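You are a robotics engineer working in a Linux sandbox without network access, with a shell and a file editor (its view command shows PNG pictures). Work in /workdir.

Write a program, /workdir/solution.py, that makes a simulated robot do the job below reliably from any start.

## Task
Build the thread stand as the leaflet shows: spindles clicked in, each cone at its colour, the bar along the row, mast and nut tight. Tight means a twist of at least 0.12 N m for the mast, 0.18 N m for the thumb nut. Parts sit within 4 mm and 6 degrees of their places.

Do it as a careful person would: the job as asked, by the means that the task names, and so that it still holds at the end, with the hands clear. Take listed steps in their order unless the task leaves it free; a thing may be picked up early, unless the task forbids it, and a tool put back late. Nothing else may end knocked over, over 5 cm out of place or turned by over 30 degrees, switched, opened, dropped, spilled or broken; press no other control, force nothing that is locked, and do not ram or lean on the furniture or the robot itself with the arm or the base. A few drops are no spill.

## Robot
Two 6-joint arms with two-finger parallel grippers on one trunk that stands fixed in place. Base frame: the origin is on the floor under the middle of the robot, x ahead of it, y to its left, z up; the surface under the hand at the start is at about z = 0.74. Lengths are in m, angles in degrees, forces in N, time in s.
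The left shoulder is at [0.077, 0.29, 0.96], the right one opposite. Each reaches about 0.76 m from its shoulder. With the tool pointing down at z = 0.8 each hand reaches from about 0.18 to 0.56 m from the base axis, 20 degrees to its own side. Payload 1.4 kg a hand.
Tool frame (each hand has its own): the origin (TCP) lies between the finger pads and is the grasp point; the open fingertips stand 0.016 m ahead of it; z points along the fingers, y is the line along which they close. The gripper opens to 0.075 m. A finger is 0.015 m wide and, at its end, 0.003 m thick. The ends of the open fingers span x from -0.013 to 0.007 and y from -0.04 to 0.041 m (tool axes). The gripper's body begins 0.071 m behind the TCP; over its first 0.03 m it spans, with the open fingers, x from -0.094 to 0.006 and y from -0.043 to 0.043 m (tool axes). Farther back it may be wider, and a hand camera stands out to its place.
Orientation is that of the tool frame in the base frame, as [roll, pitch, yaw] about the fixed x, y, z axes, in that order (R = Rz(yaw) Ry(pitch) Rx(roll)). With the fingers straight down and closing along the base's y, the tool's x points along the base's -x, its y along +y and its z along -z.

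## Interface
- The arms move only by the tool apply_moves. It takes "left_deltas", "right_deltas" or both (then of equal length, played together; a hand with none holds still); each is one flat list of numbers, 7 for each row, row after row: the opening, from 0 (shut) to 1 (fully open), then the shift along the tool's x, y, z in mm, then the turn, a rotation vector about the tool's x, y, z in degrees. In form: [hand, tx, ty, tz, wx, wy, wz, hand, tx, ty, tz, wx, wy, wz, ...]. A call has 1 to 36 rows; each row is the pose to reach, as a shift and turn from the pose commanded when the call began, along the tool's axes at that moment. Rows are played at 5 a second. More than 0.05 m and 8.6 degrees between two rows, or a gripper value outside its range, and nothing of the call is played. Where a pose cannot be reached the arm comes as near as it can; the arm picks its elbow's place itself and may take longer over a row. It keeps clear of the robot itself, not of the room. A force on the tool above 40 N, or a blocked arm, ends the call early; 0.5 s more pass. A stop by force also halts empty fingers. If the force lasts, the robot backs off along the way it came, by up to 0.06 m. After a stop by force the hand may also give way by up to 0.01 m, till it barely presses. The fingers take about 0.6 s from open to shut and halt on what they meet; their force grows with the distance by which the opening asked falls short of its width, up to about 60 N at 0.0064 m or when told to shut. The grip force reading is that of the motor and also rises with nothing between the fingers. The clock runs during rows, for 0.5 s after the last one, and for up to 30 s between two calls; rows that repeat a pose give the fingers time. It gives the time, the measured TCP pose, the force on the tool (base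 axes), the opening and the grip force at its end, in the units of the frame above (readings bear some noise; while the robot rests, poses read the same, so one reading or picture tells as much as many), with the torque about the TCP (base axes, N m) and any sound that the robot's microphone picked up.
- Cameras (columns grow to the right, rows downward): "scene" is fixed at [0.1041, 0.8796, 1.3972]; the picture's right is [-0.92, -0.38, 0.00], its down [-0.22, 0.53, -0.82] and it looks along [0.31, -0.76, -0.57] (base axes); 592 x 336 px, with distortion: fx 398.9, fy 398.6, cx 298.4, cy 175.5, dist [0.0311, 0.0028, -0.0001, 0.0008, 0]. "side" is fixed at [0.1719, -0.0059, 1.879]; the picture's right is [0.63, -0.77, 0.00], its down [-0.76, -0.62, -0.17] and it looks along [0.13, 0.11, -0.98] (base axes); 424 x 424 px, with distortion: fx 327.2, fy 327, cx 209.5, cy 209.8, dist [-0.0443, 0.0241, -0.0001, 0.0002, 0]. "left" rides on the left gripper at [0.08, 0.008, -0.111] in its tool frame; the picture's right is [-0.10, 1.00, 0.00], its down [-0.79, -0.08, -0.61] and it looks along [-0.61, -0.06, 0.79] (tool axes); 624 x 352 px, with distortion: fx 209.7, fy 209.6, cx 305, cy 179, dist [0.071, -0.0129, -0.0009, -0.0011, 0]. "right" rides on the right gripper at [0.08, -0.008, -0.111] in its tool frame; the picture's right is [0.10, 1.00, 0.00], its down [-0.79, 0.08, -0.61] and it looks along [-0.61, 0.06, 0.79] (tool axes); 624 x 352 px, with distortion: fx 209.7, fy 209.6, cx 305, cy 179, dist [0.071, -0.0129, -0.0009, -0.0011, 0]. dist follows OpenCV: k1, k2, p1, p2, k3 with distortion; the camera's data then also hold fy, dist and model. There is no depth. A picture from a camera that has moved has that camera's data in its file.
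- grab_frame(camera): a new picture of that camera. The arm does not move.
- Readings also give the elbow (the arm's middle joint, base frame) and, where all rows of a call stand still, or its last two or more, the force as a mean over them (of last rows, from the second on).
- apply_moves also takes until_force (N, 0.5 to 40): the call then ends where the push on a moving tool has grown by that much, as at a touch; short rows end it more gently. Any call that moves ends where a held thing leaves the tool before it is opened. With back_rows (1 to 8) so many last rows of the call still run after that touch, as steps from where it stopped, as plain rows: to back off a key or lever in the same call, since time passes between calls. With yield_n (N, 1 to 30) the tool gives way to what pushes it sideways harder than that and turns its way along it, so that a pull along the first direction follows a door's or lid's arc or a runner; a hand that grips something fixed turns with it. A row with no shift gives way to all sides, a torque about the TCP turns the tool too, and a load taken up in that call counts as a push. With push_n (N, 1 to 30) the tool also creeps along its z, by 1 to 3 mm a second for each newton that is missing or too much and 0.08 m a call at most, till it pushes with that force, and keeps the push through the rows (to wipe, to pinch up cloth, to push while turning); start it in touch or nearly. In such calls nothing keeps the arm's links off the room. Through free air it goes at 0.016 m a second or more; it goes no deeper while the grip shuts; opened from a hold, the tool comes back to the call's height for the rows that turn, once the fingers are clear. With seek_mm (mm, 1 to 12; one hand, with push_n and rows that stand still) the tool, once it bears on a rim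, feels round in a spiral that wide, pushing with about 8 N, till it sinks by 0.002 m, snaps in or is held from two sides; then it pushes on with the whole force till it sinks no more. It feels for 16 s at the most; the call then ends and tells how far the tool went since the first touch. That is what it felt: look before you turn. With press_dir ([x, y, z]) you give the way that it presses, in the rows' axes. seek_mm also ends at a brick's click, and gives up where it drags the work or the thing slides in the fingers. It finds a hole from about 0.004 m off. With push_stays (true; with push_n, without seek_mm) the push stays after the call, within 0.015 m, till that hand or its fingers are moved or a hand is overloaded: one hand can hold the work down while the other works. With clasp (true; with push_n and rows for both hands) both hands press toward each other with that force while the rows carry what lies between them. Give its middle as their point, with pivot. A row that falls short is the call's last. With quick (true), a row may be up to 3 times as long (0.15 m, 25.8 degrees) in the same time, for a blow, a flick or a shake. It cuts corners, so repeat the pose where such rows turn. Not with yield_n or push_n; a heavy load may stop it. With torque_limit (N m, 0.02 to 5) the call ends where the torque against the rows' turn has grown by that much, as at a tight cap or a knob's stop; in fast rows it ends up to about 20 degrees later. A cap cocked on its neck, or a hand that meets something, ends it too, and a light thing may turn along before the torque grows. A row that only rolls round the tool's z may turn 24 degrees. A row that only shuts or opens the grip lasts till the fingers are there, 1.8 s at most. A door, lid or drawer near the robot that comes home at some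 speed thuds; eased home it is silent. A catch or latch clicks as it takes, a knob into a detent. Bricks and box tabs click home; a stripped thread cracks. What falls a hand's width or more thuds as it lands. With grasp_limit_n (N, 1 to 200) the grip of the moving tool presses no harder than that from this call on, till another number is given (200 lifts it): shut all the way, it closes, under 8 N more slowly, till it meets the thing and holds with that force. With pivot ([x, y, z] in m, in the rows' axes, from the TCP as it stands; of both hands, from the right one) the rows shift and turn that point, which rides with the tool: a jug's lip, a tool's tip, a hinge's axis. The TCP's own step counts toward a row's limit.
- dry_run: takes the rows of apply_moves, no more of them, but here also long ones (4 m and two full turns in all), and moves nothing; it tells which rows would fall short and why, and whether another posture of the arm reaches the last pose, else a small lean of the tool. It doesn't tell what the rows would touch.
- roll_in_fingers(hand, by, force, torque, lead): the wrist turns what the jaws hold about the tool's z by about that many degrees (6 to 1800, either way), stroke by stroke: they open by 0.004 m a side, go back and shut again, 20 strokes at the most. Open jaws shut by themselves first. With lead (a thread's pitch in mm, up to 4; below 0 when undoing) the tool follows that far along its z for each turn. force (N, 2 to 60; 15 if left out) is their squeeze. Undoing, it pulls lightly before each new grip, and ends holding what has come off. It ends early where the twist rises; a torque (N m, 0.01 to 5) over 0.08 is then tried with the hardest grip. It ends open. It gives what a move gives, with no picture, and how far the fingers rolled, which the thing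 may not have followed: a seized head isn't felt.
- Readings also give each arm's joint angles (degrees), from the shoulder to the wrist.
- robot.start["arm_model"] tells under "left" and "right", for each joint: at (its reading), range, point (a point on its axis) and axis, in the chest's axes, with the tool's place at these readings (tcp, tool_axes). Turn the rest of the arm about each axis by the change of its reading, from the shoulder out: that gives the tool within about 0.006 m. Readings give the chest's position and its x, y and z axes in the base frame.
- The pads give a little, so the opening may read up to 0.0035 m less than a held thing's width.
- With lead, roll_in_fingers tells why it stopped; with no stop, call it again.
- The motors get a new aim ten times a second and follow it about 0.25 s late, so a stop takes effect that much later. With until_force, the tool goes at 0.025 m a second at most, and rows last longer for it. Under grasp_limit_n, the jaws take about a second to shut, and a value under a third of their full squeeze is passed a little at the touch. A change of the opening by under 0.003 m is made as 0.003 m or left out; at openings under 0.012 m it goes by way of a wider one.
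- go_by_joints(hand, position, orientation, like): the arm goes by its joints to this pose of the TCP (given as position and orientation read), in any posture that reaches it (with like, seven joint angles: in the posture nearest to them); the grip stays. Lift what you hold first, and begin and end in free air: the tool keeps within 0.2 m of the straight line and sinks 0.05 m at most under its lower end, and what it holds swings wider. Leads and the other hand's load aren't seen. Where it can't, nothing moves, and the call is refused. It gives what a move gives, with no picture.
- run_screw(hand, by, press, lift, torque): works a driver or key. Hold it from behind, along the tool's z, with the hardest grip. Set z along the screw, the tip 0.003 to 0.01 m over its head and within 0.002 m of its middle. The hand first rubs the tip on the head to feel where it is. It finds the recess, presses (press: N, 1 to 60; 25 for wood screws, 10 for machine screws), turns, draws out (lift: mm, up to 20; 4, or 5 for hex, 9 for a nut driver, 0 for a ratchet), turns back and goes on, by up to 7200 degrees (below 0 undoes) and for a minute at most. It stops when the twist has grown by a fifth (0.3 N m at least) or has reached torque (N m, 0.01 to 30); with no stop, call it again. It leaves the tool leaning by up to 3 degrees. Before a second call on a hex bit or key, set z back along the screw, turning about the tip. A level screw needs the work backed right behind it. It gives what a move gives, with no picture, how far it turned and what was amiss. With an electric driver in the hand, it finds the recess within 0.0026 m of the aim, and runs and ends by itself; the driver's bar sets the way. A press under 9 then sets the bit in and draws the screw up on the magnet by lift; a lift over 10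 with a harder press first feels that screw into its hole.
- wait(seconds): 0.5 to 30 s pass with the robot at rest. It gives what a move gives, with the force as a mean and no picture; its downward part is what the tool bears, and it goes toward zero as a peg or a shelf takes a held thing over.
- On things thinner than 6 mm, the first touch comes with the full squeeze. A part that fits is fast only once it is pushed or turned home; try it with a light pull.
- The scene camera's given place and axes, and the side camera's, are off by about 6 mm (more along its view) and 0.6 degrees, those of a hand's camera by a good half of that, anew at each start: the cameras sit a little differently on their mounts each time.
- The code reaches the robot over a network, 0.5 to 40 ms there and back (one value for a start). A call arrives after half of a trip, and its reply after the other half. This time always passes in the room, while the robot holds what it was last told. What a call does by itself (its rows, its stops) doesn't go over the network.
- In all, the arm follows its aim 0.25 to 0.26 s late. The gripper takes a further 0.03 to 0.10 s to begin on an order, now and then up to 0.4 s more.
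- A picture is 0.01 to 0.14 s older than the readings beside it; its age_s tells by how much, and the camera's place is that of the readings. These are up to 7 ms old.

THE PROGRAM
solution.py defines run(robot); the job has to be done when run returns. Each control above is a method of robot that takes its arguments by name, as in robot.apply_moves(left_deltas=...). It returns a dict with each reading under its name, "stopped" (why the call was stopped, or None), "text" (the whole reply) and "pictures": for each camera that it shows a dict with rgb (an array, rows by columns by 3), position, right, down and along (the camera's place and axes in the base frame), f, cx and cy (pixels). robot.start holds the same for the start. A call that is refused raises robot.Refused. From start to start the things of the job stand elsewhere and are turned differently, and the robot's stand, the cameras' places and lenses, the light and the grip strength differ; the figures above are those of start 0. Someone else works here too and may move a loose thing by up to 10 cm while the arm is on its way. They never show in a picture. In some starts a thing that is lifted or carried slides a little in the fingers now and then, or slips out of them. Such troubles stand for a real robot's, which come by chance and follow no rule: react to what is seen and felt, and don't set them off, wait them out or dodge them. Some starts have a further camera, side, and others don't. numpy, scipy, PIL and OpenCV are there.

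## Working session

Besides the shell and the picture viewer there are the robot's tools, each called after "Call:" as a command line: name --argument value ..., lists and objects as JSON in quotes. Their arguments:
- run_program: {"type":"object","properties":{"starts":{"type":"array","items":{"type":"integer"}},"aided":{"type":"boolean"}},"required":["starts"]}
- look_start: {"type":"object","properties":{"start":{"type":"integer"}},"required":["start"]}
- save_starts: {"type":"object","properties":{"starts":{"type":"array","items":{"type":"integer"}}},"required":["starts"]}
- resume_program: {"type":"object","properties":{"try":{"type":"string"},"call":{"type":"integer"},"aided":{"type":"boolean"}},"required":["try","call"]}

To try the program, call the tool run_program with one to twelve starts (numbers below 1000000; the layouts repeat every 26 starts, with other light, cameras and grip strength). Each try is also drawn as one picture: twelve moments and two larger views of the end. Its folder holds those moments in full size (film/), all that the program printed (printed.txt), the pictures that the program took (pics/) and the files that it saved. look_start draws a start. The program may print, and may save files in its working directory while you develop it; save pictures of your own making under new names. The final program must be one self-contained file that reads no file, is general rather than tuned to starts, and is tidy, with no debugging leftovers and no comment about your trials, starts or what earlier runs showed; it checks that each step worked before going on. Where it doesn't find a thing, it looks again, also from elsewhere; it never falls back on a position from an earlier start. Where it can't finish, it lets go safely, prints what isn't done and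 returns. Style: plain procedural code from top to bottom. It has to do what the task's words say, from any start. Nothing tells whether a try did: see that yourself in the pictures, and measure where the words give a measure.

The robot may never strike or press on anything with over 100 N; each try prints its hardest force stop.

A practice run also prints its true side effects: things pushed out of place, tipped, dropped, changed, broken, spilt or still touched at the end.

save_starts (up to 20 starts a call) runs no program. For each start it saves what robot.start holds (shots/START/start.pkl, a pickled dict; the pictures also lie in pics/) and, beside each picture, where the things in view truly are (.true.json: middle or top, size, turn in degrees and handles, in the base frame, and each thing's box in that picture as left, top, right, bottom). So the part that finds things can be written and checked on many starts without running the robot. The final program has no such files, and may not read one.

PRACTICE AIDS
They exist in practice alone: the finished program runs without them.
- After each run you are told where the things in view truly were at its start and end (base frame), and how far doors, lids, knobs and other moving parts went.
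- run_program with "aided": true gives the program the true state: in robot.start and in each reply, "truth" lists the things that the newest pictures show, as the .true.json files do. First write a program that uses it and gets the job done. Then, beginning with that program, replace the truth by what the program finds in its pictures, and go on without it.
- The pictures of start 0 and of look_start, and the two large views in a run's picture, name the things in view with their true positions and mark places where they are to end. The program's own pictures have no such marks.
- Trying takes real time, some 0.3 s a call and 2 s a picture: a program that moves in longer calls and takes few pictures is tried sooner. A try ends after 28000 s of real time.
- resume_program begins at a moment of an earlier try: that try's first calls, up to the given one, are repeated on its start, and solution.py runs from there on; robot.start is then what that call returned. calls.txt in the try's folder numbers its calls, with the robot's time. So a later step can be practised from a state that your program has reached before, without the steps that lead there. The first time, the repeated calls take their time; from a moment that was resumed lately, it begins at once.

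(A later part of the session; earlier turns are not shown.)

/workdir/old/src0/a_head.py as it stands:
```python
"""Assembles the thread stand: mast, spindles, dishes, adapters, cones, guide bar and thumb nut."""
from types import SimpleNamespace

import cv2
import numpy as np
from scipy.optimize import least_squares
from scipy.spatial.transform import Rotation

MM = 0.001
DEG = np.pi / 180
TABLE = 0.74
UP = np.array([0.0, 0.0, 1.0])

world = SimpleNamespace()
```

```bash
cat /tmp/a.txt /tmp/b.txt; ls /tmp/bash_jobs.1000/cf2fa2a72476; ps aux | grep python | head; cd /workdir; ls; wc -l src/*
```

```text
0  mas r40/1 spi r45/1 l40/1 r35/1 r40/1 dis r40/1 l40/1 r25/0 r40/1 ada l40/1 r40/1 l30/0 l20/0 con l40/1 l10/2 l30/0 l25/0 bar l30/2 nut r45/2 46
2  mas r40/1 spi r40/1 l40/1 l30/0 r30/0 dis l40/1 r45/1 r25/0 l30/0 ada r40/1 l40/1 l25/0 l30/0 con l40/1 l55/3 l30/0 l25/0 bar l35/2 nut r45/2 49
4  mas r45/1 spi r45/1 l45/2 r30/0 l30/0 dis r40/1 l40/1 r25/0 l25/0 ada l40/1 r45/1 l25/0 l30/0 con l10/2 l5/2 l25/0 l25/0 bar l30/2 nut r45/2 45
6  mas r35/1 spi r40/1 l40/2 r30/1 r40/1 dis r40/1 l40/1 r25/0 r40/1 ada r40/1 l40/1 l25/0 l30/0 con l55/3 l10/7 l25/0 l30/0 bar r35/2 nut r40/2 50
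8  mas r30/0 spi r40/1 l40/1 r25/0 r30/0 dis r40/1 r30/0 r25/0 FAIL ada l40/1 r35/2 l35/0 l15/1 con l30* r40/1 l25/0 FAIL bar FAIL nut r40/1 145
10  mas r35/1 spi r40/1 r50/2 r35/1 r30/0 dis r40/1 r15/3 r25/0 r30/0 ada r35/1 l50/3 l15/0 l35/1 con l40/1 l60/5 l25/0 l40/1 bar l35/2 nut r40/2 51
12  mas r30/0 spi l40/1 r40/1 r20/0 r30/0 dis r40/1 r25/0 r25/0 FAIL ada l40/1 r40/1 l20/0 l35/0 con l20/3 r60* l40/1 l25/0 l35/1 bar FAIL nut r40/1 68
14  mas r35/1 spi l50/2 r45/2 r35/0 r35/0 dis l40/1 r40/1 r30/0 r25/1 ada l40/1 l55/5 l25/0 l50/1 con l40/1 l60/7 l30/0 l50/3 bar r40/2 nut r40/2 47
16  mas r30/0 spi r40/1 l40/1 r20/0 r30/0 dis r40/1 r25/0 r35/0 FAIL ada r40/1 l40/1 r25/0 l30/0 con l40/2 l15/2 l25/0 l30/0 bar r30/2 nut r40/1 66
18  mas r50/2 spi r40/1 l40/2 r35/1 r45/1 dis r40/1 l40/1 r25/0 l35/0 ada l40/1 l55/3 l30/0 l40/1 con l40/1 l60/4 l30/0 l35/1 bar l45/4 nut r45/3 47
1  mas r35/1 spi r40/1 l50/2 r30/1 r40/1 dis r40/1 l35/1 r25/0 r40/1 ada r40/1 l40/1 l20/0 l30/0 con l35/2 l55/3 l30/0 l35/1 bar r35/2 nut r45/2 46
3  mas r30/0 spi r40/1 l45/1 r30/0 l30/0 dis r40/1 r25/0 r30/0 FAIL ada l40/1 r45/1 l25/0 l30/0 con l40/1 l15/2 l20/0 FAIL bar r30/2 nut r40/1 86
5  mas r35/1 spi r40/1 l45/2 r35/1 r35/0 dis r40/1 l40/1 r25/0 r35/1 ada l40/1 r45/1 l25/0 l30/0 con l40/1 l55/4 l25/0 l35/1 bar r35/2 nut r40/2 50
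7  mas r40/1 spi r40/1 l50/2 r30/0 l35/1 dis r40/1 l40/1 r25/0 l25/0 ada r40/1 l40/1 l25/0 l30/0 con l40/2 l15/2 l25/0 l30/0 bar l35/2 nut r45/2 48
9  mas r35/1 spi l40/1 r40/1 r35/0 r35/1 dis r40/1 l40/1 l25/0 r25/0 ada l40/1 r40/1 l25/0 l30/0 con l40/2 l15/3 l30/0 l30/0 bar r35/2 nut r40/2 56
11  mas r30/0 spi l40/1 r40/1 r30/0 r25/0 dis r40/1 l40/1 r25/0 r30/0 ada r40/1 l40/1 l25/0 l35/1 con l40/1 l60/5 l30/0 l40/1 bar r30/2 nut r40/2 57
13  mas r40/1 spi l40/1 r45/1 r35/1 r35/0 dis r40/1 l40/1 r30/0 r25/0 ada l40/1 r45/2 l25/0 l35/1 con l40/1 l60/5 l30/0 l40/1 bar r35/2 nut r40/2 56
15  mas l35/1 spi r40/1 l40/1 r30/0 l25/0 dis r40/1 r25/0 l25/0 FAIL ada l40/1 l10/1 l25/0 l20/0 con l40/1 l10/1 l25/0 l25/0 bar FAIL nut r40/1 77
17  mas r35/1 spi r45/1 l45/1 r30/1 r35/0 dis r40/1 l40/1 r25/0 r35/1 ada l40/1 r45/1 l35/0 l30/0 con l40/1 l55/6 l30/0 l35/1 bar l35/2 nut r45/2 45
19  mas r40/1 spi r40/1 l40/1 r30/0 l30/0 dis r40/1 r25/0 l25/0 FAIL ada r40/1 l40/1 l25/0 l20/0 con l5/1 l5/2 l25/0 l25/0 bar FAIL nut r45/2 84
pid
stderr
stdout
waiter
agent     5028  0.0  0.0   4320  2668 ?        S    22:57   0:00 grep python
an1.py
an2.py
an3.py
basefit.py
brief.sh
cal.pkl
cal2.py
calfit.py
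cam.py
carve.py
col1.py
crop.py
e1.py
e10.py
e11.py
e12.py
e2.py
e3.py
e4.py
e5.py
e6.py
e7.py
e8.py
e9.py
fake.py
fing.pkl
fing.py
hull0.npy
hull1.npy
kin.py
lay.py
lib0.py
lib1.py
meas.py
mk.py
models.pkl
mont.py
off.py
old
pics
plan.py
play.py
plot.py
runs
shots
show.py
solution.py
src
start0
stiff.py
t1.py
t2.py
t3.py
t4.py
t5.py
t_survey.py
v
   26 src/a_head.py
  138 src/b_kin.py
  140 src/c_motion.py
  240 src/d_room.py
  251 src/e_sight.py
  124 src/f_find.py
  183 src/g_survey.py
  178 src/h_plan.py
   43 src/x_dev.py
 1323 total
```

```bash
cd /workdir; cat src/a_head.py src/b_kin.py src/c_motion.py
```

```text
"""Builds the thread stand: mast, spindles, dishes, adapters, cones, guide bar and thumb nut.

The hand cameras survey the table and calibrate both arms on the base plate. Each part is then
found by its outline, gripped, measured in the fingers, steered to its seat by sight and checked.
Lengths are in m and angles in rad, except in the tables of shapes, which are in mm.
"""
from types import SimpleNamespace

import cv2
import numpy as np
from scipy.optimize import linear_sum_assignment
from scipy.sparse.csgraph import dijkstra
from scipy.spatial import ConvexHull, cKDTree
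from scipy.spatial.transform import Rotation

MM = 0.001
DEG = np.pi / 180
TABLE = 0.74
WIDEST = 0.075
UP = np.array([0.0, 0.0, 1.0])

world = SimpleNamespace()


class Setback(Exception):
    """A step did not go as planned."""


# ---------------------------------------------------------------- kinematics

JOINTS = [0, 1, 3, 4, 5, 6]
FLEX = np.array([0, 0.11, 0.11, 0.55, 0.8, 0]) * DEG
LINK_MASS = [1.2, 1.0, 0.4, 0.4, 0.7]


def unit(v):
    return v / (np.linalg.norm(v, axis=-1, keepdims=True) + 1e-12)


def apply(R, v):
    return np.einsum('...ij,...j->...i', R, v)


def turn(vector):
    return Rotation.from_rotvec(vector).as_matrix()


def turn_between(R, target):
    return Rotation.from_matrix(target @ np.swapaxes(R, -1, -2)).as_rotvec()


def facing(yaw, pitch):
    """Tool axes with the jaws level, heading along yaw, the fingers raised from straight down by pitch."""
    yaw, pitch = np.broadcast_arrays(yaw, pitch)
    cy, sy, cp, sp = np.cos(yaw), np.sin(yaw), np.cos(pitch), np.sin(pitch)
    return np.stack([np.stack([-cy * cp, -sy * cp, -sp], -1), np.stack([-sy, cy, 0 * cy], -1),
                     np.stack([cy * sp, sy * sp, -cp], -1)], -1)


def chain(arm, q):
    """Tool place and axes, and each joint's axis and point, for one or many sets of joint angles."""
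    q = np.asarray(q)
    R = np.broadcast_to(np.eye(3), q.shape[:-1] + (3, 3))
    t = np.zeros(q.shape[:-1] + (3,))
    sine, versine = np.sin(q - arm.at)[..., None, None], 1 - np.cos(q - arm.at)[..., None, None]
    axes, points = [], []
    for j in range(6):
        axes.append(R @ arm.axis[j])
        points.append(R @ arm.point[j] + t)
        R = R @ (np.eye(3) + sine[..., j, :, :] * arm.skew[j] + versine[..., j, :, :] * arm.skew2[j])
        t = points[j] - R @ arm.point[j]
    return R @ arm.tcp + t, R @ arm.tool, np.stack(axes, -2), np.stack(points, -2)


def jacobian(place, axes, points):
    return np.swapaxes(np.concatenate([np.cross(axes, place[..., None, :] - points), axes], -1), -1, -2)


def sag(arm, q):
    """How far the joints bend beyond their readings under the arm's own weight."""
    p, R, axes, points = chain(arm, q)
    middles = [(points[..., 1, :] + points[..., 2, :]) / 2, (points[..., 2, :] + points[..., 3, :]) / 2,
               points[..., 4, :], points[..., 5, :], p + R @ [-0.04, 0, -0.1]]
    torque = np.zeros(np.shape(q))
    for k, (middle, mass) in enumerate(zip(middles, LINK_MASS)):
        lever = np.cross(middle[..., None, :] - points, -9.81 * mass * UP)
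        torque[..., :k + 2] += (axes * lever).sum(-1)[..., :k + 2]
    return FLEX * torque


def tool_pose(arm, q=None):
    """Where the tool truly is at these joint readings, by the calibrated model."""
    q = arm.q if q is None else q
    p, R, _, _ = chain(arm, q + arm.zero + sag(arm, q))
    return p + arm.shift, R


def solve(arm, place, R, seed=None):
    """Joint readings that truly put the tool at one or many poses, and which of them are within reach."""
    shape = np.broadcast_shapes(np.shape(place)[:-1], np.shape(R)[:-2])
    place = np.broadcast_to(place - arm.shift, shape + (3,)).reshape(-1, 3)
    R = np.broadcast_to(R, shape + (3, 3)).reshape(-1, 3, 3)
    if seed is None:
        wrist = place - 0.15 * R[:, :, 2] - arm.point[0]
        seed = np.tile(np.array([0, 30, 85, 45, 90, 0]) * DEG, (len(place), 1))
        seed[:, 0] = np.arctan2(wrist[:, 1], wrist[:, 0]) * np.sign(arm.axis[0, 2])
    else:
        seed = np.broadcast_to(seed + arm.zero, shape + (6,)).reshape(-1, 6)
    q = seed.copy()
    weight = np.array([1, 1, 1, 0.2, 0.2, 0.2])
    miss = np.ones(len(q))
    busy = np.arange(len(q))
    for _ in range(22):
        p, axes_now, axes, points = chain(arm, q[busy])
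        error = np.concatenate([place[busy] - p, turn_between(axes_now, R[busy])], -1) * weight
        miss[busy] = np.linalg.norm(error, axis=1)
        going = miss[busy] > 2e-5
        if not going.any():
            break
        J = (jacobian(p, axes, points) * weight[:, None])[going]
        Jt = np.swapaxes(J, 1, 2)
        step = np.linalg.solve(Jt @ J + 5e-5 * np.eye(6), Jt @ error[going][..., None])[..., 0]
        busy = busy[going]
        q[busy] += step * np.minimum(1, 0.5 / np.abs(step).max(1, keepdims=True))
        q[busy] = np.clip(q[busy], arm.low - 0.1, arm.high + 0.1)
    q = q - arm.zero
    q = q - sag(arm, q - sag(arm, q))
    ok = (miss < 2e-4) & (q > arm.low).all(1) & (q < arm.high).all(1)
    return q.reshape(shape + (6,)), ok.reshape(shape)


def make_arm(name):
    start = world.robot.start
    model = start['arm_model'][name]
    chest = np.array(start['chest position'])
    axis = unit(np.array(model['axis'], float)[JOINTS])
    skew = np.array([np.cross(np.eye(3), a) for a in axis])
    limits = np.array(model['range'])[JOINTS] * DEG
    left, _, right = np.linalg.svd(np.array(model['tool_axes']).T)
    arm = SimpleNamespace(
        name=name, at=np.array(model['at'])[JOINTS] * DEG, axis=axis, skew=skew, skew2=skew @ skew,
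        point=np.array(model['point'])[JOINTS] + chest, tcp=np.array(model['tcp']) + chest, tool=left @ right,
        low=limits[:, 0] + 5 * DEG, high=limits[:, 1] - 5 * DEG, zero=np.zeros(6), shift=np.zeros(3),
        lag=np.zeros((2, 6)), opening=WIDEST, load=None, stance=None)
    arm.high[2] = min(arm.high[2], 170 * DEG)
    take_readings(arm, start)
    arm.aim = arm.q.copy()
    return arm


def take_readings(arm, reply):
    """Keeps the arm's readings; the joint angles are sharpened with the finer reading of the pose."""
    read = np.array(reply[arm.name + '_joint angles'])[JOINTS] * DEG
    R_read = Rotation.from_euler('xyz', reply[arm.name + '_orientation'], degrees=True).as_matrix()
    p, R, axes, points = chain(arm, read)
    J = jacobian(p, axes, points)
    weight = np.array([10, 10, 10, 1, 1, 1.0])
    error = np.r_[reply[arm.name + '_position'] - p, turn_between(R, R_read)]
    arm.q = read + np.linalg.lstsq(np.vstack([J * weight[:, None], np.eye(6)]),
                                   np.r_[error * weight, np.zeros(6)], rcond=None)[0]
    arm.wrench = np.r_[reply[arm.name + '_wrist_force'], reply[arm.name + '_moment']]
    arm.width = reply[arm.name + '_width']
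    if arm.stance is None or np.abs(arm.q - arm.stance.q).max() > 0.03 * DEG or arm.width != arm.stance.width:
        arm.stance = SimpleNamespace(arm=arm, q=arm.q, width=arm.width, play=np.zeros(6))


# ---------------------------------------------------------------- motion

FRICTION = np.array([0.55, 0.45, 1.12, 1.45, 1.05, 0.95]) * DEG
FRICTION_PER_SAG = np.array([0, 1.23, 0, 0, 0, 0])
BIAS = np.array([0, -0.2, -0.17, 0, 0, 0]) * DEG
STIFFNESS = np.array([80, 80, 80, 18, 18, 18.0])


def note(reply):
    for arm in world.arms:
        take_readings(arm, reply)
    world.heard += [sound for sound in ('snap', 'click', 'thud') if sound in reply['text'].partition('heard')[2]]
    world.clock = reply['clock']  # DEV
    dev_reply(reply)  # DEV


def resync(arm):
    """Makes the commanded pose the measured one."""
    p, R, _, _ = chain(arm, arm.q)
    aim = arm.q.copy()
    try:
        note(world.robot.go_by_joints(
            hand=arm.name, position=p.tolist(), like=np.insert(aim / DEG, 2, 0).tolist(),
            orientation=Rotation.from_matrix(R).as_euler('xyz', degrees=True).tolist()))
        arm.aim = aim
    except world.robot.Refused as refusal:
        print(f'the {arm.name} arm keeps its aim: {refusal}')


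def play(arm, commands, **limits):
    """Sends joint commands as rows of tool moves, with the fingers at arm.opening."""
    commands = np.vstack([arm.aim, commands])
    p, R, _, _ = chain(arm, commands)
    counts = np.maximum(np.linalg.norm(np.diff(p, axis=0), axis=1) / 0.046,
                        np.linalg.norm(turn_between(R[:-1], R[1:]), axis=1) / (8.2 * DEG)).astype(int) + 1
    commands = np.vstack([np.linspace(a, b, n + 1)[1:] for a, b, n in zip(commands, commands[1:], counts)])
    for part in np.array_split(commands, (len(commands) + 35) // 36):
        p0, R0, _, _ = chain(arm, arm.aim)
        p, R, _, _ = chain(arm, part)
        rows = np.c_[np.full(len(part), np.clip(arm.opening / WIDEST, 0, 1)), (p - p0) @ R0 / MM,
                     Rotation.from_matrix(R0.T @ R).as_rotvec(degrees=True)]
        reply = world.robot.apply_moves(**{arm.name + '_deltas': rows.ravel().tolist()}, **limits)
        note(reply)
        arm.aim = part[-1]
        if reply['stopped'] or 'out of reach' in reply['text']:
            arm.aim = arm.q.copy() if reply['stopped'] else arm.aim
            resync(arm)
            raise Setback(reply['stopped'] or f'the {arm.name} arm fell short')


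def leads(arm, q):
    """How far the command has to be from each joint to move it down, and to move it up."""
    friction = FRICTION + FRICTION_PER_SAG * np.abs(sag(arm, q))
    return BIAS - friction + arm.lag[0], BIAS + friction + arm.lag[1]


def at_ease(arm, q):
    """The command under which the arm rests at q without pressing on anything."""
    return q + np.mean(leads(arm, q), axis=0)


def yield_under(arm, q, force):
    """How far the joints' springs have to be wound for the tool to exert this force."""
    p, _, axes, points = chain(arm, q)
    return force @ jacobian(p, axes, points)[..., :3, :] / STIFFNESS


def glide(arm, path, force=np.zeros(3), free=True, hold=2):
    """Follows a joint path with the command leading by each joint's friction, which free moves keep learning."""
    path = np.atleast_2d(path)
    steps = np.diff(np.vstack([arm.q, path]), axis=0)
    moving = np.abs(steps).sum(0) > 0.05 * DEG
    down, up = leads(arm, path)
    wound = yield_under(arm, path, force)
    commands = path + wound + np.where(moving, np.where(steps > 0, up, down), (down + up) / 2)
    play(arm, [commands[0] - steps[0], *commands] + [commands[-1]] * hold + [at_ease(arm, path[-1]) + wound[-1]])
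    if free:
        joints = np.flatnonzero(moving)
        arm.lag[(steps[-1, joints] > 0).astype(int), joints] += 0.3 * (path[-1] - arm.q)[joints]
        arm.lag = np.clip(arm.lag, -0.8 * DEG, 0.8 * DEG)


def follow(arm, place, R, **how):
    """Takes the tool through a row of nearby poses."""
    path, ok = solve(arm, place, R, arm.q)
    if not ok.all():
        raise Setback(f'the way is beyond the reach of the {arm.name} arm')
    glide(arm, path, **how)


def slide(arm, place, R, step=6 * MM, **how):
    """Moves the tool along a straight line."""
    p0, R0 = tool_pose(arm)
    swing = turn_between(R0, R)
    count = int(max(np.linalg.norm(place - p0), 0.1 * np.linalg.norm(swing)) / step) + 1
    share = np.linspace(0, 1, count + 1)[1:, None]
    follow(arm, p0 + (place - p0) * share, turn(swing * share) @ R0, **how)


def settle_at(arm, place, R, tolerance=1.2 * MM, step=6 * MM):
    """Slides to a pose in free air, and again while the readings are off."""
    for _ in range(4):
        slide(arm, place, R, step)
        if np.linalg.norm(tool_pose(arm)[0] - place) < tolerance:
            break


def nudge(arm, change):
    """Moves single joints by a little while friction holds the others."""
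    goal = arm.q + change
    extra = np.zeros(6)
    for _ in range(4):
        before = arm.q
        rest = np.where((change != 0) & (np.abs(goal - before) > 0.1 * DEG), goal - before, 0)
        if not rest.any():
            break
        down, up = leads(arm, before)
        resting = at_ease(arm, before + rest)
        play(arm, [resting + np.sign(rest) * ((up - down) / 2 + extra)] * 4 + [resting])
        extra += np.where(np.abs(arm.q - before) < 0.4 * np.abs(rest), 0.2 * DEG, 0)


def set_fingers(arm, opening, force=200):
    arm.opening = opening
    play(arm, [at_ease(arm, arm.q)] * (4 if force == 200 else 8), grasp_limit_n=force)


def move_through(arm, postures):
    """Goes from posture to posture, easing in and out of each."""
    path = []
    for a, b in zip([arm.q] + postures, postures):
        p, R, _, _ = chain(arm, np.linspace(a, b, 9))
        count = int(max(np.linalg.norm(np.diff(p, axis=0), axis=1).sum() / 0.028,
                        np.linalg.norm(turn_between(R[:-1], R[1:]), axis=1).sum() / (5 * DEG),
                        np.abs(b - a).max() / (5 * DEG))) + 2
        share = np.linspace(0, 1, count + 1)[1:, None]
        path.append(a + (b - a) * (share - 0.08 * np.sin(2 * np.pi * share)))
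    glide(arm, np.vstack(path))
```

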